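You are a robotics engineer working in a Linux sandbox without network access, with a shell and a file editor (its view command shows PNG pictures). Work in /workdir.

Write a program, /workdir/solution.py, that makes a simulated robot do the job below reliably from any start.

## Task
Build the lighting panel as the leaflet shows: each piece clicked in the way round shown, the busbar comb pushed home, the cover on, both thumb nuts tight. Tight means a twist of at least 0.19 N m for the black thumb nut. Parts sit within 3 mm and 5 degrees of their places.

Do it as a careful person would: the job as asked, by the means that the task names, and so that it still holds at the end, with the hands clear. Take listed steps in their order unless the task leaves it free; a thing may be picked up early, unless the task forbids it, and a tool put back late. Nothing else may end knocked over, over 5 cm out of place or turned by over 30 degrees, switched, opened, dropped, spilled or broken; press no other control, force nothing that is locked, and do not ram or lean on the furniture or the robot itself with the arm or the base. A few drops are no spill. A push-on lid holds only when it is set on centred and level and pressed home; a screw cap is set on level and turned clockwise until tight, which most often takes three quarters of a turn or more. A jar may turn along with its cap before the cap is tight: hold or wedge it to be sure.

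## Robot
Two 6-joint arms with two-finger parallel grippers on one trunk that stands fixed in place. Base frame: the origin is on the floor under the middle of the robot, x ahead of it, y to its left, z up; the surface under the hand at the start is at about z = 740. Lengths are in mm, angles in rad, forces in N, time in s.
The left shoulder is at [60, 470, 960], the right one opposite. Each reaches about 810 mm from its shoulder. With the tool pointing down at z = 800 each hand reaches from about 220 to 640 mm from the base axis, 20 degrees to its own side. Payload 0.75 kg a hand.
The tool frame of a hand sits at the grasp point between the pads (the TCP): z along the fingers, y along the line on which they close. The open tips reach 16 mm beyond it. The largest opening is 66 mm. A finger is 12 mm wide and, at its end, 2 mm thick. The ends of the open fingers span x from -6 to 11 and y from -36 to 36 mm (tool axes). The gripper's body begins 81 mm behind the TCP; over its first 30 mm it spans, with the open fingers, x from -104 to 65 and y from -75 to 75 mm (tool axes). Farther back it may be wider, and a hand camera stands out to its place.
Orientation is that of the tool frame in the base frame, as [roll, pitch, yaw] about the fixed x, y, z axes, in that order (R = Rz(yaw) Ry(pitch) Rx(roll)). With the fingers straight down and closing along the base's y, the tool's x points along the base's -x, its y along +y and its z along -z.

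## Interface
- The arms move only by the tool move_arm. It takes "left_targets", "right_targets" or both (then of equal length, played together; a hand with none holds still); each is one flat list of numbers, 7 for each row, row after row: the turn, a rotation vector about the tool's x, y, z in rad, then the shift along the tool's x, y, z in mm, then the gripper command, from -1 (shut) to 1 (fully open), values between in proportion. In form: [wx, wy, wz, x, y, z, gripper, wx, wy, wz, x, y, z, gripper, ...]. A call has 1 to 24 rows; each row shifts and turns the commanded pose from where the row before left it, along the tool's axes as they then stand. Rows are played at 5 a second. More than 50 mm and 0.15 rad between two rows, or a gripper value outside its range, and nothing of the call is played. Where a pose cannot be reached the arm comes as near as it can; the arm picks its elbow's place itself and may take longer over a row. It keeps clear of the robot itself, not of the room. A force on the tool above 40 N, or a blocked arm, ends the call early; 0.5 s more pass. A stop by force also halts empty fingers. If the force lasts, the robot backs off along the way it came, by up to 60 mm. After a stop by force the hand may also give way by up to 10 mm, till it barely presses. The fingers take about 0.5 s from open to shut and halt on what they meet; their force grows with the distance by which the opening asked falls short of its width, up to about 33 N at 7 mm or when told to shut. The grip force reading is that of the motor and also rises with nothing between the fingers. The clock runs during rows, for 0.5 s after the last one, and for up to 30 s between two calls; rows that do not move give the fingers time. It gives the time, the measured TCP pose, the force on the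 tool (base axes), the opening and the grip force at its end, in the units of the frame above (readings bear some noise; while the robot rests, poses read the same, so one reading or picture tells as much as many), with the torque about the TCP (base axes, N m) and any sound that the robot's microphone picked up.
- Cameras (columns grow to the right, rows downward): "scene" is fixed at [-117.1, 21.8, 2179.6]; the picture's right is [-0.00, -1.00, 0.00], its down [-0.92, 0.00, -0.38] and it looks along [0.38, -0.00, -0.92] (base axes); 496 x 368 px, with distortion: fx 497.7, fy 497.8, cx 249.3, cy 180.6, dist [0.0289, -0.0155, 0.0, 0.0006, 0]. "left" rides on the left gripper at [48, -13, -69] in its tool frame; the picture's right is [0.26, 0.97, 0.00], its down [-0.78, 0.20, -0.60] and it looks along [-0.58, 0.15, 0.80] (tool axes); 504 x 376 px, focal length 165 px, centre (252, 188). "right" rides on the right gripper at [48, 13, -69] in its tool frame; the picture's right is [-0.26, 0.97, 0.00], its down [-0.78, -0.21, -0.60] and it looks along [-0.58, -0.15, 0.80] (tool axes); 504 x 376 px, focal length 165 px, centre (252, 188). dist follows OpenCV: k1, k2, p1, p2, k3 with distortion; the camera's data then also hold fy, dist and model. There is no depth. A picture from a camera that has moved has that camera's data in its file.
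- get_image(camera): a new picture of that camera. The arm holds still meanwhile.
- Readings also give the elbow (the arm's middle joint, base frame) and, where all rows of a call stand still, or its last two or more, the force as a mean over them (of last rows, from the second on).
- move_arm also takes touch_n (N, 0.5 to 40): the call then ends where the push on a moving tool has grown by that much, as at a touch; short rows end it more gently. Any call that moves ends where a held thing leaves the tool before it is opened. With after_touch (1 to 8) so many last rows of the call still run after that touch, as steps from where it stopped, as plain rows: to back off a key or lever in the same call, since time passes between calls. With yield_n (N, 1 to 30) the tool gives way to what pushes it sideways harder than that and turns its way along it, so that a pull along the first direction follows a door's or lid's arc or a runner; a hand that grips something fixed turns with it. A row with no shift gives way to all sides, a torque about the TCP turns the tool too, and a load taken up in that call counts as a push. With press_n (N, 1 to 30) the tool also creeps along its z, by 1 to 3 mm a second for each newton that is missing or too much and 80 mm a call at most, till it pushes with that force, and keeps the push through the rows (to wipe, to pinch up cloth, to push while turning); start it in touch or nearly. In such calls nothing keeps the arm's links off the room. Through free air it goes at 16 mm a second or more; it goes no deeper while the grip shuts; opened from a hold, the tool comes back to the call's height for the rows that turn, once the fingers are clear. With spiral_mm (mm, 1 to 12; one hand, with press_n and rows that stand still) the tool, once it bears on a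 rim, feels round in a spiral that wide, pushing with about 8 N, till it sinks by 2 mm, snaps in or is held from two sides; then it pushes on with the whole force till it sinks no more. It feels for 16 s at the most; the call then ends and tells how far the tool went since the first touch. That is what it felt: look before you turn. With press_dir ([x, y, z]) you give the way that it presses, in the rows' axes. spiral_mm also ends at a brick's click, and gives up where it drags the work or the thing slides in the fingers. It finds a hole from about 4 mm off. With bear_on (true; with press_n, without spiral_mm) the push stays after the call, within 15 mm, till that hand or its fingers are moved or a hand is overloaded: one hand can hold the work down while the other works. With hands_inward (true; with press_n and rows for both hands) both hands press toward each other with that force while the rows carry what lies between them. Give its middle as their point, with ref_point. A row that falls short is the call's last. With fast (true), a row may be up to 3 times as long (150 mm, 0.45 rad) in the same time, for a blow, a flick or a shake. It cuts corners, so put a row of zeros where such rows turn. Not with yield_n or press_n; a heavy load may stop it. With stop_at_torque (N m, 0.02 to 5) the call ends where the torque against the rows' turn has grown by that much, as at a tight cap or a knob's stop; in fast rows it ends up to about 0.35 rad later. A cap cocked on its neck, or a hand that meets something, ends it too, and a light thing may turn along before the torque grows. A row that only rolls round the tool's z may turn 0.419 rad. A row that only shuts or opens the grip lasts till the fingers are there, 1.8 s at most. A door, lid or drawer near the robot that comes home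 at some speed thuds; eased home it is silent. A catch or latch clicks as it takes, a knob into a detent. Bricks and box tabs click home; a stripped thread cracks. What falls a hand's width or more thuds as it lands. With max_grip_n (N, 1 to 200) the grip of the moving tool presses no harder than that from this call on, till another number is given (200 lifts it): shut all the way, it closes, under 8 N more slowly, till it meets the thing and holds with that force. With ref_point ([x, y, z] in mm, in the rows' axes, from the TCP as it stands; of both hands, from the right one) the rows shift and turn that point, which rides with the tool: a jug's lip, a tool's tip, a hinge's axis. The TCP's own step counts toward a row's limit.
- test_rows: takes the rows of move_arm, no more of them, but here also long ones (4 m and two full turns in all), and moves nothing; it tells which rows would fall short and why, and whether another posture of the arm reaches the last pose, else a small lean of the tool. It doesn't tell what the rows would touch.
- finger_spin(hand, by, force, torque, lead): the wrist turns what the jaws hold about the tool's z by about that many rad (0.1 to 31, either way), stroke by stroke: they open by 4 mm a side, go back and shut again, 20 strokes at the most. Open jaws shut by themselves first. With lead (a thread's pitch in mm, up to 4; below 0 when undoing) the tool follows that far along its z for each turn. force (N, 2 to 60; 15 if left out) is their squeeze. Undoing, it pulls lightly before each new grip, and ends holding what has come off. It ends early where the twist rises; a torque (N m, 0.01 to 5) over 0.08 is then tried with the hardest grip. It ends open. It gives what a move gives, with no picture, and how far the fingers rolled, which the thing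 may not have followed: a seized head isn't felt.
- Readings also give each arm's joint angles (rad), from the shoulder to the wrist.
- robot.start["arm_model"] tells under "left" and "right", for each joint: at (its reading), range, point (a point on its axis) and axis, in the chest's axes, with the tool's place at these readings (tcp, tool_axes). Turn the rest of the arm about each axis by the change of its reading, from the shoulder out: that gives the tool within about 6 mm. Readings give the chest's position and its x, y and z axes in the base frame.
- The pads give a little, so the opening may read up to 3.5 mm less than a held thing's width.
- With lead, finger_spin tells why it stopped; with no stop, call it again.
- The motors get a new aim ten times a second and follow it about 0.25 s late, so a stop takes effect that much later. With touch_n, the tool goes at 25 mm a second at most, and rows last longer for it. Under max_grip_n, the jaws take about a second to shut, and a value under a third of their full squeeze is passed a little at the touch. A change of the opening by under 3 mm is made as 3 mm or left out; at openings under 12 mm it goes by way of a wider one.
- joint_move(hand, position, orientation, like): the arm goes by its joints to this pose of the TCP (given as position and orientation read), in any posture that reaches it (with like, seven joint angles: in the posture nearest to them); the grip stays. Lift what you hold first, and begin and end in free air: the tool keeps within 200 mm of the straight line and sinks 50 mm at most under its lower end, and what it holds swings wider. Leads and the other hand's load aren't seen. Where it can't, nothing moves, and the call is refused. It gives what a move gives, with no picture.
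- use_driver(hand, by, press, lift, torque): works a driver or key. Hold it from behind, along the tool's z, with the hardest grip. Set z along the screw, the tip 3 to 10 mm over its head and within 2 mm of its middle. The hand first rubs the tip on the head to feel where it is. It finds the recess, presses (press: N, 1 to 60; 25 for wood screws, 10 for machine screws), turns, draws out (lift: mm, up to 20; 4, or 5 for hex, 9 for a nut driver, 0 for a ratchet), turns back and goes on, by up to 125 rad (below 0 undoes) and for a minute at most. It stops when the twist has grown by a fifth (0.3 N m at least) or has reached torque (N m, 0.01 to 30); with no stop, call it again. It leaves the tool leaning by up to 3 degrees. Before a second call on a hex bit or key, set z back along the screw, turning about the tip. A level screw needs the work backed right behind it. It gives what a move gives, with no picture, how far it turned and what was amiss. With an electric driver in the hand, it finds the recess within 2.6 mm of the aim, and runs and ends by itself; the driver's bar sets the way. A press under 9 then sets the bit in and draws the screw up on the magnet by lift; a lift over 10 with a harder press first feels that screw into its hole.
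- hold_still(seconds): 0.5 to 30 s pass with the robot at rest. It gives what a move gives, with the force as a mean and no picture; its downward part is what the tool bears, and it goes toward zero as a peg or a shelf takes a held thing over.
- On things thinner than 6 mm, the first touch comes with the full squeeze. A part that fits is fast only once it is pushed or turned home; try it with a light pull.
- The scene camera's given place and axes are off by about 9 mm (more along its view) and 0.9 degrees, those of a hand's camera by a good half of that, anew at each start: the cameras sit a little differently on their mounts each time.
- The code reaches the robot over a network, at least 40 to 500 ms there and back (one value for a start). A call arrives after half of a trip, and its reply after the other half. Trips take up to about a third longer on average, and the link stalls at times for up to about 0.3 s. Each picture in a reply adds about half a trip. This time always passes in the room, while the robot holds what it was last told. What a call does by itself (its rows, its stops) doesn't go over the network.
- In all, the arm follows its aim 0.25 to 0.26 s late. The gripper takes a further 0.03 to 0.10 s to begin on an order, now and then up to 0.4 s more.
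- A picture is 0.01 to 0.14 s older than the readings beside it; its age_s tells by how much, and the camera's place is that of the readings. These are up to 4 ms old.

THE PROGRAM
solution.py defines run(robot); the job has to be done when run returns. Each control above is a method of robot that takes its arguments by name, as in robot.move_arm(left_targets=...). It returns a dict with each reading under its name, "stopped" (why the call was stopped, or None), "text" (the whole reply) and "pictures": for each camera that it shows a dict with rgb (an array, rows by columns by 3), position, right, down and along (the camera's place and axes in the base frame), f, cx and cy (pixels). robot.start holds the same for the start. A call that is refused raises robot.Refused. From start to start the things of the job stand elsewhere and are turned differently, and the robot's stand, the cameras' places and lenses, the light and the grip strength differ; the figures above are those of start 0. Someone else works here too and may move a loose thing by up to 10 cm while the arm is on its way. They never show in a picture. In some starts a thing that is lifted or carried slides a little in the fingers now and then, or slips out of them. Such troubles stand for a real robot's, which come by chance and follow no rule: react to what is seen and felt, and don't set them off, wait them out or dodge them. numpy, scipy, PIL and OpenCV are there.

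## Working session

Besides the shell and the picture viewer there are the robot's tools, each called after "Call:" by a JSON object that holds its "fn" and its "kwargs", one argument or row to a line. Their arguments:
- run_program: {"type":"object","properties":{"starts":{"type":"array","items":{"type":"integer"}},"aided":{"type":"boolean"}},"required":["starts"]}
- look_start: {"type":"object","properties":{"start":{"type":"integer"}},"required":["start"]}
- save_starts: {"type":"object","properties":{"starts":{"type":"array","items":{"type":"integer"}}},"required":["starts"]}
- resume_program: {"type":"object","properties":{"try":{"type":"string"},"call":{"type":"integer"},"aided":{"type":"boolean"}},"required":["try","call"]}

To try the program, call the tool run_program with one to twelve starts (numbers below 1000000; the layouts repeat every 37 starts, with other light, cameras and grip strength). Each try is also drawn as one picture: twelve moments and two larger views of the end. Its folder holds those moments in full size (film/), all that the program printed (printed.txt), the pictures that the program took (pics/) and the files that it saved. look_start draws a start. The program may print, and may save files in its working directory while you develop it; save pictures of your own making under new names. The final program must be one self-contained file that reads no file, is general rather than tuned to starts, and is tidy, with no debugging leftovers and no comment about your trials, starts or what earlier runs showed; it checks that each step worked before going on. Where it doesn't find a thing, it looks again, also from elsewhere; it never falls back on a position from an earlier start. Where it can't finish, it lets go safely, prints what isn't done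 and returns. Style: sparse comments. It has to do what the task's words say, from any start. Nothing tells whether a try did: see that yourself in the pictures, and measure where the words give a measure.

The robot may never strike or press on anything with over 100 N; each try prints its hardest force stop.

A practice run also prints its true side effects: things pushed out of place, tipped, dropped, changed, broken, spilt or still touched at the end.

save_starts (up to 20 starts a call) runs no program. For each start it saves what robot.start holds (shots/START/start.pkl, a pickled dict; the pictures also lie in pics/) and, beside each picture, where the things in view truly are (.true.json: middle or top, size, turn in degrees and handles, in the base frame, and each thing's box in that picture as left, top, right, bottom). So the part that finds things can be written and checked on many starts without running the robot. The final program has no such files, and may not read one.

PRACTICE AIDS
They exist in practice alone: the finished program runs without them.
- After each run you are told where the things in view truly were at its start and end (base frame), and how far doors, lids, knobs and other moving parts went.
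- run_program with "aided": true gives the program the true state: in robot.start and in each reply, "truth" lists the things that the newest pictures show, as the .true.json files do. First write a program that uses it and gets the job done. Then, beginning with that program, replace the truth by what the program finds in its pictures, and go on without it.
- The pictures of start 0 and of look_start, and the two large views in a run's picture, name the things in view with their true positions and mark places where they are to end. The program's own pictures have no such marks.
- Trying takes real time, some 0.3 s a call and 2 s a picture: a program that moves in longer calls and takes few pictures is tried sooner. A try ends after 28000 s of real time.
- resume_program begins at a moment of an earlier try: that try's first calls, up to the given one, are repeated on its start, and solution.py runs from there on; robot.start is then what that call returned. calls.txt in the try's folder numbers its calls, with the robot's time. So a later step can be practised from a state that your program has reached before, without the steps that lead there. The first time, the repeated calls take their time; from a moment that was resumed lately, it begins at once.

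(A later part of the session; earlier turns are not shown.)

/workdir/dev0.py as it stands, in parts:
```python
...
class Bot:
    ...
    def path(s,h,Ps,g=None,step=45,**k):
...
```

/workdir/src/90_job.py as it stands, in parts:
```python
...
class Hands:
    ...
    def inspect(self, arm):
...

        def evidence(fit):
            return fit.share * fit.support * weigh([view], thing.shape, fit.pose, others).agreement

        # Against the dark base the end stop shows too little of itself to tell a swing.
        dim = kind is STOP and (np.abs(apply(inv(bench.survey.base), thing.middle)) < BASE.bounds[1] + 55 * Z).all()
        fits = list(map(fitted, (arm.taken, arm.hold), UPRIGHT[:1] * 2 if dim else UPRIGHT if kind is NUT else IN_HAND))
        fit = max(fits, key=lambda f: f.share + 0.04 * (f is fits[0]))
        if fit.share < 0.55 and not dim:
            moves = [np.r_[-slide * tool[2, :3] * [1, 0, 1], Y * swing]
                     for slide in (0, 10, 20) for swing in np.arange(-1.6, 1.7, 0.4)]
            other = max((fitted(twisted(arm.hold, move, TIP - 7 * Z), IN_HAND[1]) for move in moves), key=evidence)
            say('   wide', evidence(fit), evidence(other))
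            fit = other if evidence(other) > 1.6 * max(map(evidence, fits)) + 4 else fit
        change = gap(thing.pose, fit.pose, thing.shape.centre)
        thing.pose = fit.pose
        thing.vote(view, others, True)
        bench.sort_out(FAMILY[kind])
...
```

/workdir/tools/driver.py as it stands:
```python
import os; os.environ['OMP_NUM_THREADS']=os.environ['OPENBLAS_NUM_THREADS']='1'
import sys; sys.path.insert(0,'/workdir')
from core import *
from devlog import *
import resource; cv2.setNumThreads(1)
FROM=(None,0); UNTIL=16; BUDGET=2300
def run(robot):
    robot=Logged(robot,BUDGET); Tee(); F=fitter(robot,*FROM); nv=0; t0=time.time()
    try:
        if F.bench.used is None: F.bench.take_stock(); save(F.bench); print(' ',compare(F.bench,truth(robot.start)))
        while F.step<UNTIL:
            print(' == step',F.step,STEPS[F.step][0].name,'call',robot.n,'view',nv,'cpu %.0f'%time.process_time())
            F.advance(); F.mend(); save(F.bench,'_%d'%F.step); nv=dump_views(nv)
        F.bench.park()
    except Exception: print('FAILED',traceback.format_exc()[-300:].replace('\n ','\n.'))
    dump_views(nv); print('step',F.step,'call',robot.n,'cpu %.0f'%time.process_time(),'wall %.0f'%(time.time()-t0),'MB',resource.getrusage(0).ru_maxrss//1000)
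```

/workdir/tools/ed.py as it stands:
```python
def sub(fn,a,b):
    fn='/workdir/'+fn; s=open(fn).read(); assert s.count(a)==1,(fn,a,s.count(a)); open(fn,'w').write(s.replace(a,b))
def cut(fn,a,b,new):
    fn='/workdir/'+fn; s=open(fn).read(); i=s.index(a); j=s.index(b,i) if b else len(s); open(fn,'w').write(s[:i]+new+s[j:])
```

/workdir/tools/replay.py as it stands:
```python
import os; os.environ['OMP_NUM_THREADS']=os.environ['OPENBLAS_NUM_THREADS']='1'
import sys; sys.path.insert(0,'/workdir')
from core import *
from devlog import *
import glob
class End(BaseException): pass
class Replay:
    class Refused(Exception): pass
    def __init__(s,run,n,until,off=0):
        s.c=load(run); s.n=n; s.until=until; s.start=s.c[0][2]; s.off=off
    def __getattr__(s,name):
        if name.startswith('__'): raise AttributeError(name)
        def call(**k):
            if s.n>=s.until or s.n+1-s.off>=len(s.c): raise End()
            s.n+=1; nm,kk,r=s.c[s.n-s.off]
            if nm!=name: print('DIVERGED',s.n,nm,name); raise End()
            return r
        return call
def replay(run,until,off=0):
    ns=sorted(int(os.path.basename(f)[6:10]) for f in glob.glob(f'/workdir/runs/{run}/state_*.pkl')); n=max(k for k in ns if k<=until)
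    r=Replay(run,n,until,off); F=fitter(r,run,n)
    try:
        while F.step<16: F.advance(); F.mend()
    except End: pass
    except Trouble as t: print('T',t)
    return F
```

```bash
cd /workdir && sed -n 2135,2640p core.py
```

```text
        goal = M[(np.minimum(arm.room(M), 4) + 3 * np.minimum(bench.room(arm, M), 4) + merit).argmax()]
        with contextlib.suppress(Trouble):
            bench.park(bench.other(arm))
            bench.travel(arm, arm.raised(arm.solve(goal), 35))
            for height in range(26, -15, -8):
                arm.nudge(apply(goal, TIP) + Z * height, TIP)
                if apply(arm.pose, TIP)[2] > apply(goal, TIP)[2] + height + 4:
                    break
        bench.forget(thing, True)
        self.release(arm, 25)

    def lay(self, arm, thing, grasp, pose):
        bench = self.bench
        bench.park(bench.other(arm))
        bench.observe(self.carry(arm, shifted(pose, Z * 25)))
        M, middle = pose @ inv(arm.hold), apply(arm.hold, thing.shape.centre)
        if (bench.room(arm, M[None], load=False)[0] < -2.5
                or clearance(apply(pose, thing.kind.skin)[None], 0.0, bench.scenery(thing), 0)[0] < -0.5):
            raise Changed('no room to set the %s down' % thing.kind.name)
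        arm.line(shifted(M, Z * 5))
        for depth in (1, 3, 5):
            goal = apply(shifted(M, -Z * depth), middle)
            arm.nudge(np.r_[apply(arm.pose, middle)[:2], goal[2]], middle)
            if apply(arm.pose, middle)[2] > goal[2] + 1.5:
                break
        say('   down', depth, six(gap(M, arm.pose, middle)), arm.force)
        self.release(arm)
        thing.pose = settled(thing.kind, thing.pose)

    def receive(self, arm, thing, grasp, pose):
        bench, giver = self.bench, self.bench.other(arm)
        bench.park(arm)
        self.carry(giver, pose)
        arm.grip, M = grasp[2] / 33 - 1, thing.pose @ grasp[0]
        far = next((d for d in (120, 95, 70) if arm.room(back(M, d)) > 0), 45)
        bench.travel(arm, arm.solve(back(M, far)))
        giver.misfit = True
        self.close_in(arm, thing, grasp, thing.pose)
        self.release(giver)
        bench.park(giver)
        self.inspect(arm)

    def press(self, spot, way, attitudes, width, forces, travel=0.0):
        """Pushes with the fingertips from a spot of the panel on, ever harder, until something snaps."""
        bench, base = self.bench, self.bench.survey.base
        M = base @ np.array([frame(R, spot - R @ TIP) for R in attitudes])
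        way, options = base[:3, :3] @ way, []
        for arm in bench.arms.values():
            cost = effort(arm, M, 0.8)
            for k in np.flatnonzero(np.isfinite(cost) & (overreach(arm, M) <= 0)):
                room = bench.room(arm, np.array([shifted(M[k], -4 * way), back(shifted(M[k], -4 * way), 25)]), width).min()
                options += [(cost[k] + 2 * np.exp(-room / 2), arm, M[k])] * int(room > -1)
        if not options:
            raise Trouble('found no way to press')
        _, arm, M = min(options, key=lambda option: option[0])
        bench.park(bench.other(arm))
        arm.grip = width / 33 - 1
        bench.travel(arm, arm.solve(back(shifted(M, -5 * way), 30)))
        view = bench.picture(arm)
        fit = Fit(view, bench.panel, base, bench.survey.doubt(view), bench.scenery()[1:])
        SHOW.append((view, [(bench.panel, fit.pose)]))
        M = fit.pose @ inv(base) @ M
        arm.line(shifted(M, -5 * way))
        arm.settle(shifted(M, -4 * way), TIP, 1.2, 4)
        say('   press', arm.hand, fit.share, six(fit.twist), six(gap(M, arm.pose, TIP)))
        if travel:
            M = shifted(M, way * travel)
            arm.line(M, 0.25)
            arm.settle(M, TIP, 2.0, 2)
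        bench.heard = ''
        with contextlib.suppress(Trouble):
            for force in forces:
                if not bench.clicked:
                    arm.bear(M, TIP, [unit(way - 0.3 * Z) * force * k for k in (0.6, 1)])
                    say('   pushed', force, gap(M, arm.pose, TIP)[:3] @ base[:3, :3], arm.force @ base[:3, :3])
        arm.relax()
        arm.line(shifted(arm.pose, -5 * way))
        arm.line(back(arm.pose, 35))
        return arm


# ---------------------------------------------------------------- fitting

FIRM = (8, 15, 20, 24, 28, 32)
SPOTS = np.mgrid[-3:3.1:0.5, -3:3.1:0.5].reshape(2, -1).T


class Seating:
    """Brings a held part into its seat. Offsets and misses are in the base's axes."""

    def __init__(self, hands, arm, seat, lean=np.zeros(3)):
        self.hands, self.bench, self.arm, self.seat, self.lean = hands, hands.bench, arm, seat, lean
        self.local, self.axes = inv(self.bench.survey.base) @ seat, self.bench.survey.base[:3, :3]

    @property
    def foot(self):
        return self.arm.hold[:3, 3]

    @property
    def miss(self):
        t = gap(self.seat, self.arm.pose @ self.arm.hold)
        return np.r_[t[:3] @ self.axes, t[3:] @ self.axes / DEG]

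    def tool(self, offset):
        return shifted(self.seat, self.axes @ offset) @ inv(self.arm.hold)

    def sight(self, view=None):
        """Measures the part and the seat in one picture."""
        bench = self.bench
        view = view or self.hands.inspect(self.arm)
        fit = Fit(view, bench.panel, bench.survey.base, bench.survey.doubt(view), bench.scenery()[1:])
        SHOW[-1][1].append((bench.panel, fit.pose))
        self.seat = fit.pose @ self.local
        say('   panel', fit.share, six(fit.twist), 'miss', self.miss)

    def arrive(self, way):
        """Follows the offsets of a way in, looking at each."""
        self.bench.park(self.bench.other(self.arm))
        self.sight(self.hands.carry(self.arm, shifted(self.seat, self.axes @ way[0])))
        for offset in way[1:]:
            self.hover(offset)
            self.sight()
        self.bench.heard = ''

    def hover(self, offset, within=(1.2, 1.2, 2.0)):
        M = self.tool(offset)
        if np.abs(self.miss[3:]).max() > 0.6 or norm(self.miss[:3] - offset) > 14:
            self.arm.line(M)
        self.arm.settle(M, self.foot, np.abs(self.axes @ within), 4)
        say('   hover', np.array(offset), self.miss)

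    def bear(self, force, offset, aside=0.8):
        push = self.axes @ (self.lean * aside - Z * force)
        self.arm.bear(self.tool(offset), self.foot, [push / 2, push])
        say('   bear', force, np.array(offset), self.miss, self.arm.force)

    def sink(self, spot):
        """Lowers the part until it rests on something."""
        for _ in range(6):
            goal = self.miss[2] - 5
            self.bear(1.5, (*spot, goal))
            if self.miss[2] > goal + 2:
                break

    def pecks(self, rim, window, tries=7):
        """Sets the part down at one spot after another; yields whether it has passed the height of the rim."""
        belief, trim = np.exp(-0.5 * (SPOTS ** 2).sum(1) / 1.1 ** 2), np.zeros(2)

        def passes(spots):
            return np.exp(-0.5 * (((spots[..., None, :] - SPOTS) / window) ** 4).sum(-1))

        for k in range(tries):
            spot = SPOTS[(passes(SPOTS) @ belief).argmax()]
            self.hover((*spot, rim + 3), (0.9, 0.8, 2.0))
            self.arm.nudge(self.seat[:3, 3] + self.axes @ (*spot, rim - 2), self.foot)
            say('   nudged', self.miss)
            self.sink(spot + trim)
            yield self.miss[2] < rim - 2.6
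            belief *= 1 - 0.9 * passes(self.miss[:2])
            trim = np.clip(trim + 0.5 * (spot - self.miss[:2]), -1.5, 1.5)
            self.arm.relax()
            if k % 2:
                self.hover((*spot, rim + 4))
                self.sight()

    def click(self):
        """Presses ever harder, and a little towards the neighbour, until the part snaps in."""
        for force in (2, *FIRM):
            if not self.bench.clicked and (force > 2 or self.miss[0] * self.lean[0] < -0.7):
                try:
                    self.bear(force, np.clip(self.miss[:3], (-1, -0.5, -20), (0, 0.5, 20)), 3 + 0.05 * force)
                except Trouble:
                    if not self.bench.clicked:
                        raise
        return self.bench.clicked

    def give_up(self, offset):
        self.arm.misfit = True
        self.arm.line(self.tool((*self.miss[:2], offset[2])))
        raise Trouble('the %s did not go in' % self.arm.load.kind.name)


def way_in(kind):
    if kind in (NEUTRAL, EARTH):
        return [(0, 0, 20), (0, 0, 9)]
    if kind is STOP:
        return [(4, 0, 75), (2.5, 0, 55), (1.5, 0, 10)]
    return [(7 if kind is BLANK else 12, 0, 20), (2.5, 0, 10)]


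BUILT = functools.reduce(lambda shape, step: shape.plus(step[0].shape, step[1]), STEPS[2:-2], BASE)
CLIPPED = 12
PATIENCE = 3000
WAYS = (True, False), (False, True)


class Fitter:
    """Does the job, step by step."""

    def __init__(self, robot):
        self.bench = Bench(robot)
        self.hands, self.unclipped = Hands(self.bench), 0
        self.grasps = functools.cache(lambda kind: Grasps(kind, self.bench.arms.values()))

    @property
    def step(self):
        return len(self.bench.fitted)

    def plan(self, kind, at, failures):
        """The plan for a part of this kind; a nut that the panel would screen off is fetched before it is built up."""
        bench, base = self.bench, self.bench.survey.base
        for arm in bench.arms.values():
            if arm.load and (arm.load.kind is not kind or arm.misfit):
                self.put_down(arm)
        bench.recall(kind)
        things = [t for t in bench.loose if t.kind is kind]
        if not things:
            raise Trouble('the %s was not found' % kind.name)
        held = [t for t in things if any(arm.load is t for arm in bench.arms.values())] or list(filter(self.in_place, things))
        behind = [t for t in bench.loose
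                  if t.kind is NUT and norm((apply(inv(base), t.middle) - (0, 200, 0)) / (260, 150, 100)) < 1]
        for nut in behind if kind is not NUT and not held and len(failures) < 3 else ():
            plan = Plan(bench, nut, self.grasps(NUT), base @ frame(p=STEPS[-1][1]), failures)
            plan.things.append((BUILT, base))
            if plan.moves and plan.taking(nut.pose)[0].min() > plan.first.min() + 1:
                return plan
        seat = base @ frame(p=at + COMB_WAY * (kind is COMB))
        return min((Plan(bench, thing, self.grasps(kind), seat, failures) for thing in held or things), key=lambda p: p.cost)

    def in_place(self, thing):
        """Whether a part lies in the place of this step, or only wants pushing or turning home."""
        kind, at = STEPS[self.step]
        local = inv(self.bench.survey.base) @ thing.pose
        miss = min((gap(frame(p=at) @ turn, local) for turn in kind.turns), key=lambda t: norm(t[3:]))
        middle, half = {NUT: (Z * 2, (4, 4, 9)), COMB: (COMB_WAY / 2, (3.5, 13, 3.5))}.get(kind, (Z, (3.5, 3.5, 5.5)))
        return thing.kind is kind and (np.abs(miss[:3] - middle) < half).all() and norm(miss[3:]) < 12 * DEG

    def mount(self, thing):
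        bench = self.bench
        bench.loose.remove(thing)
        if thing.kind is COVER:
            bench.lid = frame(p=STEPS[self.step][1])
        else:
            bench.panel = bench.panel.plus(thing.shape, STEPS[self.step][1])
        bench.fitted.append(thing.kind)
        bench.heard = ''

    def clip(self, arm, thing, grasp, seat):
        way, on_rail = way_in(thing.kind), thing.kind not in (NEUTRAL, EARTH)
        seating = Seating(self.hands, arm, seat, -X * on_rail)
        seating.arrive(way)
        for k, sunk in enumerate(seating.pecks(4.8, (3.0, 1.0) if on_rail else (0.9, 0.9))):
            if (sunk or k > 2) and seating.click() or (sunk and not on_rail):
                break
        else:
            seating.give_up(way[0])
        self.hands.release(arm, 9)
        self.secure(thing)

    def thumb(self, kind, at):
        top = kind.shape.bounds[1, 2]
        self.hands.press(np.add(at, (0, 10, 68) if top > 60 else (0, 0, top)), -Z, attitudes((0, 12, 24)), 0, FIRM)

    def secure(self, thing):
        """Presses a part that has not snapped in yet from above."""
        for _ in range(2):
            if not self.bench.clicked:
                self.thumb(*STEPS[self.step])
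        if not self.bench.clicked:
            raise Trouble('the %s did not click in' % thing.kind.name)
        self.mount(thing)

    def mend(self):
        """Presses the parts again, the nearest to the newest first, while fewer are heard to be in than should be."""
        clipped, newest = STEPS[:min(self.step, CLIPPED)], STEPS[self.step - 1][1]
        for kind, at in sorted(clipped, key=lambda step: norm(np.subtract(step[1], newest))):
            if self.bench.clicks + self.unclipped < len(clipped):
                with contextlib.suppress(Trouble):
                    self.recover()
                    self.thumb(kind, at)
        self.unclipped, self.bench.heard = max(len(clipped) - self.bench.clicks, 0), ''

    def comb(self, arm, thing, grasp, seat):
        seating = Seating(self.hands, arm, seat)
        seating.arrive([(0, 0, 45), (0, 0, 10)])
        if not any(seating.pecks(5.0, (0.9, 3.0))):
            seating.give_up((0, 0, 45))
        self.hands.release(arm, 6)
        self.push_home(thing)

    def push_home(self, comb):
        leans = [rot(X * a * DEG) @ rot(Z * s * np.pi / 2) @ DOWN for a in (20, 27, 35, 45, 55) for s in BOTH]
        home, miss = np.array(STEPS[self.step][1]), COMB_WAY
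        for forces in ((8, 14, 20), (14, 20, 26), (20, 26, 32)):
            miss = self.placed(comb, self.hands.press(home + (0, miss[1] - 17, 6), Y, leans, 46, forces, 3 - miss[1]))
            if norm(miss[:3]) < 2.5 and norm(miss[3:]) < 4:
                return self.mount(comb)
            if norm(miss[[0, 2]]) > 3 or norm(miss[3:]) > 8:
                break
        raise Trouble('the comb did not go home')

    def placed(self, thing, arm=None):
        """How far the part of this step is seen to be from its place, in mm and degrees."""
        bench, place = self.bench, frame(p=STEPS[self.step][1])
        views = [bench.picture(arm)] if arm else bench.look(thing.middle, 130 + thing.shape.radius)
        if not views:
            raise Trouble('the %s cannot be looked at' % thing.kind.name)
        view, others = views[0], bench.scenery(thing)[1:]
        seated = thing.shape, bench.survey.base @ place
        base = Fit(view, bench.panel, bench.survey.base, bench.survey.doubt(view), [*others, seated]).pose
        others.append((bench.panel, base))
        last = inv(bench.survey.base) @ thing.pose
        fits = [Fit(view, thing.shape, base @ pose, spread((2.5, 2.5, 0.5 if thing.kind is COMB else 2.5), 1.5), others)
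                for pose in (place, last, shifted(place, (last - place)[:3, 3] / 2))]
        fit = max(fits, key=lambda f: f.share + 0.03 * (f is fits[0]))
        miss = gap(place, inv(base) @ fit.pose) / np.repeat([1, DEG], 3)
        SHOW.append((view, [(thing.shape, fit.pose), (bench.panel, base)]))
        say('   placed', *[f.share for f in fits], np.array(weigh([view], thing.shape, fit.pose, others)), miss)
        if fit.share < 0.3:
            bench.forget(thing, True)
            raise Trouble('the %s is not in its place' % thing.kind.name)
        thing.pose = bench.survey.base @ inv(base) @ fit.pose
        return miss

    def cover(self, arm, thing, grasp, seat):
        seating = Seating(self.hands, arm, seat)
        seating.arrive([(0, 0, 50), (0, 0, 36)])
        if not any(seating.miss[2] < 2.5 for _ in seating.pecks(22.0, (0.8, 0.8), 10)):
            seating.give_up((0, 0, 50))
        self.hands.release(arm, 9)
        self.check_cover(thing, arm)

    def check_cover(self, cover, arm=None):
        miss = self.placed(cover, arm)
        if norm(miss[:3]) > 3 or norm(miss[3:]) > 2:
            raise Trouble('the cover is not seated')
        self.mount(cover)

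    def nut(self, arm, thing, grasp, seat):
        if arm.load:
            seating = Seating(self.hands, arm, seat)
            seating.arrive([(0, 0, 36), (0, 0, 26)])
            self.thread(arm, seating)
            self.tighten(arm, seating.seat[:3, 3])
        else:
            self.hands.grasp(arm, thing, grasp, frame(seat[:3, :3], thing.pose[:3, 3]))
            self.tighten(arm, np.r_[thing.pose[:2, 3], seat[2, 3]])
        miss = self.placed(thing, arm)
        if norm(miss[:2]) > 3 or miss[2] > 2.8:
            raise Trouble('the nut has not run down its stud')
        self.mount(thing)

    def thread(self, arm, seating):
        """Sets the nut down and wriggles it until it drops over the stud."""
        for _ in seating.pecks(14.5, (0.8, 0.8), 24):
            for by in (0.4, -0.8, 0.4):
                if seating.miss[2] > 12:
                    arm.roll(by)
                    say('   wriggle', seating.miss)
            if seating.miss[2] < 12 and norm(seating.miss[:2]) < 3.5:
                seating.sink(seating.miss[:2])
                if seating.miss[2] < 0.5:
                    arm.line(seating.tool((*seating.miss[:2], 36)))
                    arm.hold = arm.taken = arm.hold @ frame(rot(X * np.pi), Z * 23.4)
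                    raise Changed('the nut is upside down')
                if seating.miss[2] < 8.5:
                    return
        seating.give_up((0, 0, 36))

    def tighten(self, arm, foot):
        """Turns the nut in strokes short enough to pass the modules, until two in a row meet a firm twist.
        Near a stroke's end that may be a finger on a module, so the second one must come early."""
        base, R = self.bench.survey.base, arm.pose[:3, :3]
        middle = frame(R, foot + Z * 8.5 - R[:, 2] * TIP[2])
        panel = [(self.bench.panel, shifted(base, foot - apply(base, STEPS[self.step][1])))]
        centre, twists, sweep = (arm.solve(middle) - arm.offset)[5], [0.06] * 5, SWEEP
        while sweep > 5.5 * TRIM and (sweep_room(middle[None], sweep, panel)[0] < 3.2 or abs(centre) + sweep > 2.93):
            sweep -= TRIM
        firm = tight = misses = turned = 0
        arm.load = None
        arm.relax()
        while not tight and misses < 3 and turned < 48:
            arm.jaws(34, rest=1)
            drag = -arm.roll(centre - sweep - arm.read[5], 0.35)
            sweep = max(sweep - TRIM * (drag > np.median(twists) + 0.17), 4 * TRIM)
            start = middle @ frame(rot(Z * -sweep))
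            arm.square(start, TIP)
            arm.settle(start, TIP, 2.5, 3)
            arm.jaws(0, rest=0)
            misses, turned = 0 if 20 < arm.width < 28 else misses + 1, turned + 2 * sweep - 0.14
            before, firm = firm, self.stroke(arm, centre + sweep, twists, firm)
            say('   stroke', turned / 6.28, sweep / DEG, drag, np.array(twists[-3:]) * 100, arm.width, gap(start, arm.pose)[:3],
                (arm.read[5] - centre) / DEG)
            early = arm.read[5] < centre + 10 * DEG
            tight, sweep = before and firm and early, max(sweep - TRIM * (firm and not early), 4 * TRIM)
        self.hands.release(arm, 34 - arm.width)
        if not tight:
            raise Trouble('the nut did not get tight')

    def stroke(self, arm, end, twists, slow):
        """Rolls the wrist on to an angle, noting the twists; true if it stopped at one well above the wrist's own friction."""
        while (left := end - arm.read[5]) > 0.06 and 20 < arm.width < 28:
            beyond = np.array(twists) - np.median(twists)
            twists.append(arm.roll(min(left, 0.07 if slow or beyond[-1] > 0.1 else 0.32)))
            if twists[-1] - np.median(twists) > (0.26 if (beyond > 0.1).sum() < 25 else 0.22):
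                return True
        return False

    def recover(self):
        """Brings the arms into a known state after a trouble."""
        for arm in self.bench.arms.values():
            if arm.emptied:
                arm.span = -1, 70
                arm.jaws(0, rest=1)
                if arm.width > 3:
                    self.hands.shed(arm)
                else:
                    self.bench.forget(arm.load, True)
                    arm.load = None
            if arm.adrift and arm.away:
                with contextlib.suppress(Trouble):
                    arm.push(gap(arm.pose, arm.place(arm.raised(arm.q, 30)))[:3])
                arm.anchor()

    def advance(self):
        """Does the next step."""
        step, failures, changes, drags, finishes = self.step, [], [], 0, 0
        (kind, at), deadline = STEPS[step], self.bench.time + PATIENCE
        fit, finish = {COMB: (self.comb, self.push_home), COVER: (self.cover, self.check_cover),
                       NUT: (self.nut, None)}.get(kind, (self.clip, self.secure))
        acts = {'take': self.hands.take, 'set': self.hands.lay, 'pass': self.hands.receive, 'fit': fit}
        for _ in range(40):
            move = None
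            try:
                self.recover()
                plan = self.plan(kind, at, failures + changes[2:])
                patient = finishes < (3 if kind is NUT or not plan.moves else 1)
                in_place = plan.holder is None and patient and self.in_place(plan.thing)
                finishes += in_place
                if in_place and finish:
                    move = ()
                    say('  finish', 'call', self.bench.robot.n)
                    return finish(plan.thing)
                if plan.awkward and not in_place and drags < 6 and (drag := plan.dragging(WAYS[drags % 2])):
                    drags += 1
                    say('  drag', plan.first.min(), 'call', self.bench.robot.n)
                    self.hands.drag(plan.thing, *drag)
                    continue
                if not plan.moves:
                    if plan.holder is not None:
                        self.put_down(plan.arms[plan.holder])
                    else:
                        self.bench.forget(plan.thing, True)
                    raise Trouble('found no way to bring the %s' % kind.name)
                what, arm, k, pose = plan.moves[-1 if in_place else 0]
                grasp = plan.grasps.pose[k], plan.grasps.width[k], plan.grasps.opening[k]
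                move = what, arm, grasp[0]
                say(' ', ' '.join(w + a.hand[0].upper() for w, a, _, _ in plan.moves), k, 'cost', plan.cost, 'call', self.bench.robot.n,
                    'tilt', np.arccos(min(1, -(pose @ grasp[0])[2, 2])) / DEG, 'room', float(arm.room(pose @ grasp[0])))
                acts[what](arm, plan.thing, grasp, pose)
            except Trouble as trouble:
                say('  trouble at call', self.bench.robot.n)
                print('Setback: %s.' % trouble)
                (changes if isinstance(trouble, Changed) else failures).append(move)
                if len(failures) > 6 or failures.count(None) > 2 or self.bench.time > deadline:
                    break
            if self.step > step:
                return
        raise Trouble('the %s could not be fitted' % kind.name)

    def put_down(self, arm):
        """Leaves what the arm holds on the bench."""
        for rank in (0, 0, 12, 30):
            plan = Plan(self.bench, arm.load, self.grasps(arm.load.kind), self.bench.survey.base)
            plan.stage()
            costs = plan.staged[:, plan.holder, -1] + plan.staged.min((1, 2))
            if np.isfinite(costs).sum() > rank:
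                with contextlib.suppress(Trouble):
                    self.hands.lay(arm, arm.load, None, plan.spots[np.argsort(costs)[rank]])
                self.recover()
            if not arm.load:
                return
        self.hands.shed(arm)

    def leave(self):
        """Lets go of everything and takes the hands away."""
        for arm in sorted(self.bench.arms.values(), key=lambda a: not a.load):
            for _ in range(3):
                try:
                    self.recover()
                    if arm.load:
                        self.put_down(arm)
                    self.bench.park(arm)
                    break
                except (Trouble, self.bench.robot.Refused) as trouble:
                    print('The %s hand was not cleared: %s.' % (arm.hand, trouble))


def run(robot):
    fitter = Fitter(robot)
    try:
        fitter.bench.take_stock()
        while fitter.step < len(STEPS):
            fitter.advance()
            fitter.mend()
        print('All parts are on, but not all are clicked in.' if fitter.unclipped else 'The panel is built.')
```

```bash
cd /workdir && export OMP_NUM_THREADS=1 OPENBLAS_NUM_THREADS=1 && grep -ln "Against the dark base" src/*.py && python - <<'E'
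import sys; sys.path.insert(0,'tools')
from ed import *
sub('src/90_job.py',"""        if fit.share < 0.55 and not dim:
""","""        if dim and fit.share < 0.35:
            fit.pose = tool @ arm.hold
        elif not dim and fit.share < 0.55:
""")
E
./build.sh && sed -n 486,523p core.py && python tools/release.py && cp core.py core_063.py && cp tools/driver.py solution.py
```

```text
src/90_job.py
class Fit:
    """The pose that best lays a shape's edges on a picture, from a guess with covariance cov about its centre."""

    def __init__(self, view, shape, pose, cov, others=()):
        cov = cov + spread(0.02, 0.02)
        prior, root = np.linalg.inv(cov), np.linalg.cholesky(cov)
        self.pose, self.twist, self.info, self.share, self.support = pose, np.zeros(6), np.zeros((6, 6)), 0.0, 0.0
        rng = np.random.default_rng(0)
        for stage in range(4):
            e = self.edges = Edges(view, shape, self.pose, others)
            if e.weight.sum() < 3:
                self.share = self.support = 0.0
                return
            sigma = float(np.percentile(np.linalg.norm(e.J @ root, axis=1), 80)) * (1, 0.35, 0, 0)[stage]
            reach = int(np.clip(3 * sigma + 2, 3, 30))
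            e.scan(reach)
            starts = [np.zeros(6)]
            if sigma > 1:
                tries = rng.normal(size=(3000, 6)) @ root.T * (1.15, 0.4)[stage]
                blur = cv2.GaussianBlur(e.like.astype(np.float32), (2 * reach + 1, 1), max(0.8, sigma / 4), borderType=0)
                i = np.arange(0, len(e.J), 1 + len(e.J) // 400)
                at = np.clip(np.rint(e.J[i] @ tries.T).astype(int) + reach, 0, 2 * reach)
                starts += list(tries[np.argsort(-((e.weight * e.even)[i] @ blur[i[:, None], at]))[:12]])
            scales = np.r_[np.geomspace(max(1.2, sigma / 3), 0.8, 5), 0.7, 0.7]
            results = []
            for t in starts:
                t, H = e.settle(t, prior, self.twist, scales)
                results.append((e.match(t, 0.9)[1] @ e.even - 0.2 * (t + self.twist) @ prior @ (t + self.twist), t, H))
            _, t, self.info = max(results, key=lambda r: r[0])
            self.pose = twisted(self.pose, t, e.centre)
            self.twist = gap(pose, self.pose, shape.centre)
            matched = e.match(t, 0.9)[1]
            cells = np.unique(np.rint(e.px / 2.5) @ [1, 1000], return_inverse=True)[1]
            self.share, self.support = matched.sum() / e.weight.sum(), (matched / np.bincount(cells)[cells]).sum()
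            if sigma <= 1 and np.abs(e.J @ t).max() < 0.8 or self.share < 0.1:
                break


unused []
undefined []
2609 lines; long: 0
```

Call:
{"fn": "run_program", "kwargs": {
  "starts": [414,415,416,417,418,419,420,421],
  "aided": true
}}

```text
start 414: the program ran to its end; ended at 2229 s after 1174 calls; force stops 0; side effects: none; picture: runs/063_start414/film.png
truly, at the start (base frame, mm): busbar comb middle [274.0, 94.0, 748.0], turned -100.0 degrees; white panel cover middle [381.0, 429.0, 766.0], turned -101.0 degrees; blue neutral bar middle [612.0, 94.0, 748.0], turned 84.0 degrees; green earth bar middle [583.0, 235.0, 748.0], turned -26.0 degrees; red main switch middle [701.0, -463.0, 758.0], turned -39.0 degrees; black earth leakage trip middle [669.0, -269.0, 758.0], turned -132.0 degrees; green breaker middle [315.0, -307.0, 778.0], turned -85.0 degrees; green breaker middle [544.0, -197.0, 778.0], turned -70.0 degrees; yellow breaker middle [400.0, -380.0, 778.0], turned -79.0 degrees; blue breaker middle [301.0, -260.0, 778.0], turned -100.0 degrees; blue breaker middle [484.0, -283.0, 778.0], turned -117.0 degrees; grey time switch middle [334.0, -178.0, 758.0], turned -12.0 degrees; white blanking piece middle [498.0, -374.0, 749.0], turned 8.0 degrees; black end stop middle [583.0, -59.0, 745.0], turned -146.0 degrees; black thumb nut middle [603.0, -430.0, 748.0], turned -83.0 degrees; black thumb nut middle [287.0, -416.0, 748.0], turned 49.0 degrees
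truly, at the end (base frame, mm): white panel cover middle [425.0, 24.0, 790.0], turned -90.0 degrees; red main switch middle [425.0, 115.0, 784.0], turned -90.0 degrees; black earth leakage trip middle [425.0, 79.0, 784.0], turned -90.0 degrees; green breaker middle [425.0, 34.0, 784.0], turned -90.0 degrees; green breaker middle [425.0, 52.0, 784.0], turned -90.0 degrees; yellow breaker middle [425.0, 16.0, 784.0], turned -90.0 degrees; blue breaker middle [425.0, -20.0, 784.0], turned -90.0 degrees; blue breaker middle [425.0, -2.0, 784.0], turned -90.0 degrees; grey time switch middle [425.0, -47.0, 782.0], turned -90.0 degrees; white blanking piece middle [425.0, -74.0, 779.0], turned 90.0 degrees; black thumb nut middle [425.0, 154.0, 802.0], turned -168.0 degrees; black thumb nut middle [425.0, -104.0, 802.0], turned 121.0 degrees
Setback: the blue neutral bar is not as it was.
step 16 call 1174 cpu 153 wall 1111 MB 323

start 415: the program ran to its end; ended at 2221 s after 1297 calls; force stops 0; side effects: none; picture: runs/063_start415/film.png
truly, at the start (base frame, mm): busbar comb middle [339.0, 221.0, 748.0], turned 64.0 degrees; white panel cover middle [432.0, 444.0, 766.0], turned 92.0 degrees; blue neutral bar middle [596.0, 541.0, 748.0], turned 68.0 degrees; green earth bar middle [650.0, 384.0, 748.0], turned -121.0 degrees; red main switch middle [500.0, -371.0, 758.0], turned -66.0 degrees; black earth leakage trip middle [343.0, -98.0, 758.0], turned 106.0 degrees; green breaker middle [483.0, -181.0, 778.0], turned -71.0 degrees; green breaker middle [476.0, -127.0, 778.0], turned -78.0 degrees; yellow breaker middle [353.0, -270.0, 778.0], turned -120.0 degrees; blue breaker middle [383.0, -208.0, 778.0], turned -91.0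 degrees; blue breaker middle [521.0, -244.0, 778.0], turned -106.0 degrees; grey time switch middle [627.0, -79.0, 758.0], turned -62.0 degrees; white blanking piece middle [298.0, 98.0, 749.0], turned -179.0 degrees; black end stop middle [668.0, -253.0, 745.0], turned -34.0 degrees; black thumb nut middle [623.0, -319.0, 748.0], turned -9.0 degrees; black thumb nut middle [622.0, -381.0, 748.0], turned 113.0 degrees
truly, at the end (base frame, mm): white panel cover middle [475.0, 76.0, 790.0], turned -90.0 degrees; red main switch middle [475.0, 165.0, 784.0], turned -90.0 degrees; black earth leakage trip middle [475.0, 129.0, 784.0], turned -90.0 degrees; green breaker middle [475.0, 84.0, 784.0], turned -90.0 degrees; green breaker middle [475.0, 102.0, 784.0], turned -90.0 degrees; yellow breaker middle [475.0, 66.0, 784.0], turned -90.0 degrees; blue breaker middle [475.0, 30.0, 784.0], turned -90.0 degrees; blue breaker middle [475.0, 48.0, 784.0], turned -90.0 degrees; grey time switch middle [475.0, 3.0, 782.0], turned -90.0 degrees; white blanking piece middle [475.0, -24.0, 779.0], turned -90.0 degrees; black thumb nut middle [475.0, -54.0, 802.0], turned 21.0 degrees; black thumb nut middle [475.0, 204.0, 802.0], turned -33.0 degrees
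Setback: the black thumb nut is not as it was.
step 16 call 1297 cpu 173 wall 1161 MB 344

start 416: the program ran to its end; ended at 2554 s after 1283 calls; force stops 0; side effects: none; picture: runs/063_start416/film.png
truly, at the start (base frame, mm): busbar comb middle [278.0, 27.0, 748.0], turned 71.0 degrees; white panel cover middle [376.0, 348.0, 766.0], turned -84.0 degrees; blue neutral bar middle [610.0, 270.0, 748.0], turned 64.0 degrees; green earth bar middle [628.0, 384.0, 748.0], turned -59.0 degrees; red main switch middle [674.0, -344.0, 758.0], turned -116.0 degrees; black earth leakage trip middle [371.0, -452.0, 758.0], turned 110.0 degrees; green breaker middle [344.0, -312.0, 778.0], turned -97.0 degrees; green breaker middle [441.0, -222.0, 778.0], turned -55.0 degrees; yellow breaker middle [437.0, -365.0, 778.0], turned -97.0 degrees; blue breaker middle [325.0, -255.0, 778.0], turned -77.0 degrees; blue breaker middle [546.0, -326.0, 778.0], turned -71.0 degrees; grey time switch middle [586.0, 60.0, 758.0], turned 166.0 degrees; white blanking piece middle [495.0, -492.0, 749.0], turned -80.0 degrees; black end stop middle [594.0, -117.0, 745.0], turned 129.0 degrees; black thumb nut middle [530.0, -251.0, 748.0], turned -68.0 degrees; black thumb nut middle [585.0, -212.0, 748.0], turned 33.0 degrees
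truly, at the end (base frame, mm): white panel cover middle [425.0, 25.0, 790.0], turned -90.0 degrees; red main switch middle [425.0, 115.0, 784.0], turned -90.0 degrees; black earth leakage trip middle [425.0, 79.0, 784.0], turned -90.0 degrees; green breaker middle [425.0, 34.0, 784.0], turned -90.0 degrees; green breaker middle [425.0, 52.0, 784.0], turned -90.0 degrees; yellow breaker middle [425.0, 16.0, 784.0], turned -90.0 degrees; blue breaker middle [425.0, -20.0, 784.0], turned -90.0 degrees; blue breaker middle [425.0, -2.0, 784.0], turned -90.0 degrees; grey time switch middle [425.0, -47.0, 782.0], turned -90.0 degrees; white blanking piece middle [425.0, -74.0, 779.0], turned -90.0 degrees; black thumb nut middle [425.0, 154.0, 802.0], turned 54.0 degrees; black thumb nut middle [425.0, -104.0, 802.0], turned -42.0 degrees
Setback: the black earth leakage trip is not held as was thought.
Setback: the black earth leakage trip is not held as was thought.
step 16 call 1283 cpu 267 wall 1338 MB 390

start 417: the program ran to its end; ended at 2823 s after 1613 calls; force stops 0; side effects: none; picture: runs/063_start417/film.png
truly, at the start (base frame, mm): busbar comb middle [326.0, 42.0, 748.0], turned 94.0 degrees; white panel cover middle [411.0, 410.0, 766.0], turned -104.0 degrees; blue neutral bar middle [612.0, 252.0, 748.0], turned -67.0 degrees; green earth bar middle [644.0, 382.0, 748.0], turned -81.0 degrees; red main switch middle [492.0, -153.0, 758.0], turned 103.0 degrees; black earth leakage trip middle [666.0, -293.0, 758.0], turned 168.0 degrees; green breaker middle [376.0, -245.0, 778.0], turned -97.0 degrees; green breaker middle [496.0, -107.0, 778.0], turned -85.0 degrees; yellow breaker middle [464.0, -318.0, 778.0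], turned -57.0 degrees; blue breaker middle [350.0, -171.0, 778.0], turned -79.0 degrees; blue breaker middle [484.0, -234.0, 778.0], turned -83.0 degrees; grey time switch middle [662.0, -124.0, 758.0], turned -77.0 degrees; white blanking piece middle [445.0, -428.0, 749.0], turned 1.0 degrees; black end stop middle [344.0, -334.0, 745.0], turned -174.0 degrees; black thumb nut middle [311.0, -413.0, 748.0], turned 125.0 degrees; black thumb nut middle [582.0, -234.0, 748.0], turned 139.0 degrees
truly, at the end (base frame, mm): white panel cover middle [475.0, 75.0, 790.0], turned -90.0 degrees; red main switch middle [475.0, 165.0, 784.0], turned -90.0 degrees; black earth leakage trip middle [475.0, 129.0, 784.0], turned -90.0 degrees; green breaker middle [475.0, 84.0, 784.0], turned -90.0 degrees; green breaker middle [475.0, 102.0, 784.0], turned -90.0 degrees; yellow breaker middle [475.0, 66.0, 784.0], turned -90.0 degrees; blue breaker middle [475.0, 30.0, 784.0], turned -90.0 degrees; blue breaker middle [475.0, 48.0, 784.0], turned -90.0 degrees; grey time switch middle [475.0, 3.0, 782.0], turned -90.0 degrees; white blanking piece middle [475.0, -24.0, 779.0], turned -90.0 degrees; black thumb nut middle [475.0, -54.0, 802.0], turned -116.0 degrees; black thumb nut middle [475.0, 204.0, 802.0], turned -1.0 degrees
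Setback: the red main switch is not as it was.
Setback: the red main switch slipped.
Setback: the white blanking piece slipped.
Setback: the fingers missed the black thumb nut.
step 16 call 1613 cpu 223 wall 1395 MB 470

start 418: the program ran to its end; ended at 2915 s after 1302 calls; force stops 0; side effects: none; picture: runs/063_start418/film.png
truly, at the start (base frame, mm): busbar comb middle [285.0, 262.0, 748.0], turned 80.0 degrees; white panel cover middle [433.0, 582.0, 766.0], turned 87.0 degrees; blue neutral bar middle [628.0, 658.0, 748.0], turned 82.0 degrees; green earth bar middle [659.0, 437.0, 748.0], turned 177.0 degrees; red main switch middle [350.0, -250.0, 758.0], turned -107.0 degrees; black earth leakage trip middle [248.0, 72.0, 758.0], turned -165.0 degrees; green breaker middle [424.0, -151.0, 778.0], turned -100.0 degrees; green breaker middle [423.0, 26.0, 778.0], turned -76.0 degrees; yellow breaker middle [325.0, -125.0, 778.0], turned -84.0 degrees; blue breaker middle [294.0, -63.0, 778.0], turned -79.0 degrees; blue breaker middle [556.0, -87.0, 778.0], turned -66.0 degrees; grey time switch middle [586.0, 22.0, 758.0], turned 22.0 degrees; white blanking piece middle [581.0, -186.0, 749.0], turned 172.0 degrees; black end stop middle [541.0, 147.0, 745.0], turned 0.0 degrees; black thumb nut middle [438.0, -223.0, 748.0], turned -136.0 degrees; black thumb nut middle [607.0, 109.0, 748.0], turned -157.0 degrees
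truly, at the end (base frame, mm): white panel cover middle [425.0, 225.0, 790.0], turned -90.0 degrees; red main switch middle [425.0, 315.0, 784.0], turned -90.0 degrees; black earth leakage trip middle [425.0, 279.0, 784.0], turned -90.0 degrees; green breaker middle [425.0, 234.0, 784.0], turned -90.0 degrees; green breaker middle [425.0, 252.0, 784.0], turned -90.0 degrees; yellow breaker middle [425.0, 216.0, 784.0], turned -90.0 degrees; blue breaker middle [425.0, 198.0, 784.0], turned -90.0 degrees; blue breaker middle [425.0, 180.0, 784.0], turned -90.0 degrees; grey time switch middle [425.0, 153.0, 782.0], turned -90.0 degrees; white blanking piece middle [425.0, 126.0, 779.0], turned -90.0 degrees; black thumb nut middle [425.0, 354.0, 802.0], turned -44.0 degrees; black thumb nut middle [425.0, 96.0, 802.0], turned -153.0 degrees
Setback: the red main switch is not as it was.
Setback: the red main switch is not as it was.
Setback: the black earth leakage trip is not as it was.
Setback: the black earth leakage trip is not held as was thought.
Setback: the black earth leakage trip is not held as was thought.
step 16 call 1302 cpu 300 wall 1505 MB 342

start 419: the program ran to its end; ended at 2583 s after 1327 calls; force stops 0; side effects: none; picture: runs/063_start419/film.png
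truly, at the start (base frame, mm): busbar comb middle [317.0, -20.0, 748.0], turned -67.0 degrees; white panel cover middle [412.0, 503.0, 766.0], turned 64.0 degrees; blue neutral bar middle [584.0, 250.0, 748.0], turned 144.0 degrees; green earth bar middle [722.0, 526.0, 748.0], turned 105.0 degrees; red main switch middle [282.0, -273.0, 758.0], turned -90.0 degrees; black earth leakage trip middle [576.0, -76.0, 758.0], turned -110.0 degrees; green breaker middle [338.0, -166.0, 778.0], turned -86.0 degrees; green breaker middle [430.0, -41.0, 778.0], turned -119.0 degrees; yellow breaker middle [320.0, -210.0, 778.0], turned -94.0 degrees; blue breaker middle [415.0, -111.0, 778.0], turned -85.0 degrees; blue breaker middle [541.0, -172.0, 778.0], turned -123.0 degrees; grey time switch middle [694.0, -184.0, 758.0], turned 97.0 degrees; white blanking piece middle [398.0, -317.0, 749.0], turned 63.0 degrees; black end stop middle [616.0, 90.0, 745.0], turned -147.0 degrees; black thumb nut middle [548.0, -314.0, 748.0], turned -74.0 degrees; black thumb nut middle [247.0, -91.0, 748.0], turned 21.0 degrees
truly, at the end (base frame, mm): white panel cover middle [425.0, 176.0, 790.0], turned -90.0 degrees; red main switch middle [425.0, 265.0, 784.0], turned -90.0 degrees; black earth leakage trip middle [425.0, 229.0, 784.0], turned -90.0 degrees; green breaker middle [425.0, 202.0, 784.0], turned -90.0 degrees; green breaker middle [425.0, 184.0, 784.0], turned -90.0 degrees; yellow breaker middle [425.0, 166.0, 784.0], turned -90.0 degrees; blue breaker middle [425.0, 148.0, 784.0], turned -90.0 degrees; blue breaker middle [425.0, 130.0, 784.0], turned -90.0 degrees; grey time switch middle [425.0, 103.0, 782.0], turned -90.0 degrees; white blanking piece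 middle [425.0, 76.0, 779.0], turned -90.0 degrees; black thumb nut middle [425.0, 46.0, 802.0], turned 31.0 degrees; black thumb nut middle [425.0, 304.0, 802.0], turned -160.0 degrees
Setback: the fingers missed the blue neutral bar.
Setback: the black earth leakage trip is not where it was.
step 16 call 1327 cpu 163 wall 1234 MB 327

start 420: the program ran to its end; ended at 2266 s after 1322 calls; force stops 0; side effects: none; picture: runs/063_start420/film.png
truly, at the start (base frame, mm): busbar comb middle [304.0, 46.0, 748.0], turned 22.0 degrees; white panel cover middle [439.0, 395.0, 766.0], turned -101.0 degrees; blue neutral bar middle [637.0, 154.0, 748.0], turned -77.0 degrees; green earth bar middle [633.0, 320.0, 748.0], turned -26.0 degrees; red main switch middle [623.0, -89.0, 758.0], turned 83.0 degrees; black earth leakage trip middle [365.0, -125.0, 758.0], turned -54.0 degrees; green breaker middle [375.0, -266.0, 778.0], turned -80.0 degrees; green breaker middle [477.0, -163.0, 778.0], turned -93.0 degrees; yellow breaker middle [347.0, -307.0, 778.0], turned -92.0 degrees; blue breaker middle [400.0, -202.0, 778.0], turned -87.0 degrees; blue breaker middle [485.0, -295.0, 778.0], turned -80.0 degrees; grey time switch middle [593.0, -197.0, 758.0], turned -92.0 degrees; white blanking piece middle [721.0, -305.0, 749.0], turned -44.0 degrees; black end stop middle [406.0, -432.0, 745.0], turned 14.0 degrees; black thumb nut middle [421.0, -352.0, 748.0], turned -33.0 degrees; black thumb nut middle [513.0, -247.0, 748.0], turned 111.0 degrees
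truly, at the end (base frame, mm): white panel cover middle [475.0, 75.0, 790.0], turned -90.0 degrees; red main switch middle [475.0, 165.0, 784.0], turned -90.0 degrees; black earth leakage trip middle [475.0, 129.0, 784.0], turned -90.0 degrees; green breaker middle [475.0, 84.0, 784.0], turned -90.0 degrees; green breaker middle [475.0, 102.0, 784.0], turned -90.0 degrees; yellow breaker middle [475.0, 66.0, 783.0], turned -91.0 degrees; blue breaker middle [475.0, 30.0, 784.0], turned -90.0 degrees; blue breaker middle [475.0, 48.0, 784.0], turned -90.0 degrees; grey time switch middle [475.0, 3.0, 782.0], turned -90.0 degrees; white blanking piece middle [475.0, -24.0, 779.0], turned -90.0 degrees; black thumb nut middle [475.0, -54.0, 802.0], turned -109.0 degrees; black thumb nut middle [475.0, 204.0, 802.0], turned 45.0 degrees
Setback: the blue neutral bar is not as it was.
Setback: the fingers missed the green earth bar.
step 16 call 1322 cpu 172 wall 1185 MB 313

start 421: the program ran to its end; ended at 2697 s after 1374 calls; force stops 0; side effects: none; picture: runs/063_start421/film.png
truly, at the start (base frame, mm): busbar comb middle [244.0, 21.0, 748.0], turned 73.0 degrees; white panel cover middle [328.0, 284.0, 766.0], turned -92.0 degrees; blue neutral bar middle [554.0, 246.0, 748.0], turned 148.0 degrees; green earth bar middle [501.0, 384.0, 748.0], turned 22.0 degrees; red main switch middle [373.0, -514.0, 758.0], turned -5.0 degrees; black earth leakage trip middle [385.0, -289.0, 758.0], turned -88.0 degrees; green breaker middle [246.0, -363.0, 778.0], turned -79.0 degrees; green breaker middle [439.0, -222.0, 778.0], turned -88.0 degrees; yellow breaker middle [352.0, -410.0, 778.0], turned -97.0 degrees; blue breaker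 middle [244.0, -286.0, 778.0], turned -74.0 degrees; blue breaker middle [400.0, -354.0, 778.0], turned -95.0 degrees; grey time switch middle [517.0, -120.0, 758.0], turned -130.0 degrees; white blanking piece middle [607.0, -290.0, 749.0], turned -79.0 degrees; black end stop middle [633.0, -370.0, 745.0], turned -123.0 degrees; black thumb nut middle [544.0, -369.0, 748.0], turned -50.0 degrees; black thumb nut middle [468.0, -296.0, 748.0], turned 42.0 degrees
truly, at the end (base frame, mm): white panel cover middle [374.0, -24.0, 790.0], turned -90.0 degrees; red main switch middle [375.0, 65.0, 784.0], turned -90.0 degrees; black earth leakage trip middle [375.0, 29.0, 784.0], turned -90.0 degrees; green breaker middle [375.0, 2.0, 784.0], turned -90.0 degrees; green breaker middle [375.0, -16.0, 784.0], turned -90.0 degrees; yellow breaker middle [375.0, -34.0, 784.0], turned -90.0 degrees; blue breaker middle [375.0, -70.0, 784.0], turned -90.0 degrees; blue breaker middle [375.0, -52.0, 784.0], turned -90.0 degrees; grey time switch middle [375.0, -97.0, 782.0], turned -90.0 degrees; white blanking piece middle [375.0, -124.0, 779.0], turned 90.0 degrees; black thumb nut middle [375.0, 104.0, 802.0], turned 66.0 degrees; black thumb nut middle [375.0, -154.0, 802.0], turned 104.0 degrees
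Setback: the blue neutral bar did not click in.
Setback: the blue neutral bar did not click in.
Setback: the green earth bar is not as it was.
Setback: the black earth leakage trip is not held as was thought.
Setback: the green breaker slipped.
Setback: the green breaker slipped.
step 16 call 1374 cpu 245 wall 1389 MB 384
```

```bash
cd /workdir && export OMP_NUM_THREADS=1 OPENBLAS_NUM_THREADS=1 && python tools/verify.py 063; cat tools/verify.py
```

```text
063_start414 1174 calls 2228s {'snap': 12} stops [] ['white panel cover [1.  0.  2.2] yaw 0 tilt 0']
063_start415 1297 calls 2221s {'snap': 12} stops [] ['white panel cover [-1.   0.   2.2] yaw 0 tilt 0']
063_start416 1283 calls 2554s {'snap': 12} stops [] ['white panel cover [0.  0.  2.2] yaw 0 tilt 0']
063_start417 1613 calls 2823s {'snap': 12} stops [] ['white panel cover [0.  0.  2.2] yaw 0 tilt 0']
063_start418 1302 calls 2915s {'snap': 12} stops [] ['white panel cover [0.  0.  2.2] yaw 0 tilt 0']
063_start419 1327 calls 2583s {'snap': 12} stops [] ['white panel cover [-1.   0.   2.2] yaw 0 tilt 0']
063_start420 1322 calls 2266s {'snap': 12, 'snap, pop': 1} stops [] ['white panel cover [0.  0.  2.2] yaw 0 tilt 0']
063_start421 1374 calls 2696s {'snap': 12, 'thud': 1} stops [] ['white panel cover [-1.  -1.   2.2] yaw 0 tilt 0']
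from replay import *
import re
def check(run):
    c=load(run); last={}; stops=[]; snd=collections.Counter()
    for i,(nm,k,r) in enumerate(c):
        seen=collections.defaultdict(list)
        for t in truth(r): seen[t['name']].append(t)
        for n,ts in seen.items(): last.setdefault(n,[]).extend(ts)
        for w in re.findall(r'heard: ([^\n]*)',r.get('text','')): snd[w[:14]]+=1
        if r.get('stopped') and 'force' in r['stopped']: stops.append(i)
    m=np.array(last['red main switch'][-1]['centre'][:2])-(0,90); B=frame(rot(Z*-np.pi/2),np.r_[np.round((m-25)/50)*50+25,TABLE]); out=[]
    for kind,at in STEPS:
        want=np.array(at)+kind.shape.centre; best=None
        for t in reversed(last.get(kind.name,[])):
            e=apply(inv(B),t['centre'])-want
            if norm(e[:2])<(8.9 if len([1 for k,_ in STEPS if k is kind])>1 else 1e9): best=(e,t); break
        if not best: out.append(kind.name+' never'); continue
        e,t=best; n=len(kind.turns); dy=0 if kind is NUT else (t['yaw']+90+180/n)%(360/n)-180/n
        if norm(e)>2.0 or abs(dy)>2 or t['tilt']>2: out.append('%s %s yaw %d tilt %d'%(kind.name,e.round(1),dy,t['tilt']))
    print(run,len(c)-1,'calls %.0fs'%[r['time_s'] for _,_,r in c if 'time_s' in r][-1],dict(snd),'stops',stops,out)
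if __name__=='__main__':
    for a in sys.argv[1:]:
        for d in sorted(glob.glob('/workdir/runs/'+a+'*')): check(os.path.basename(d))
```

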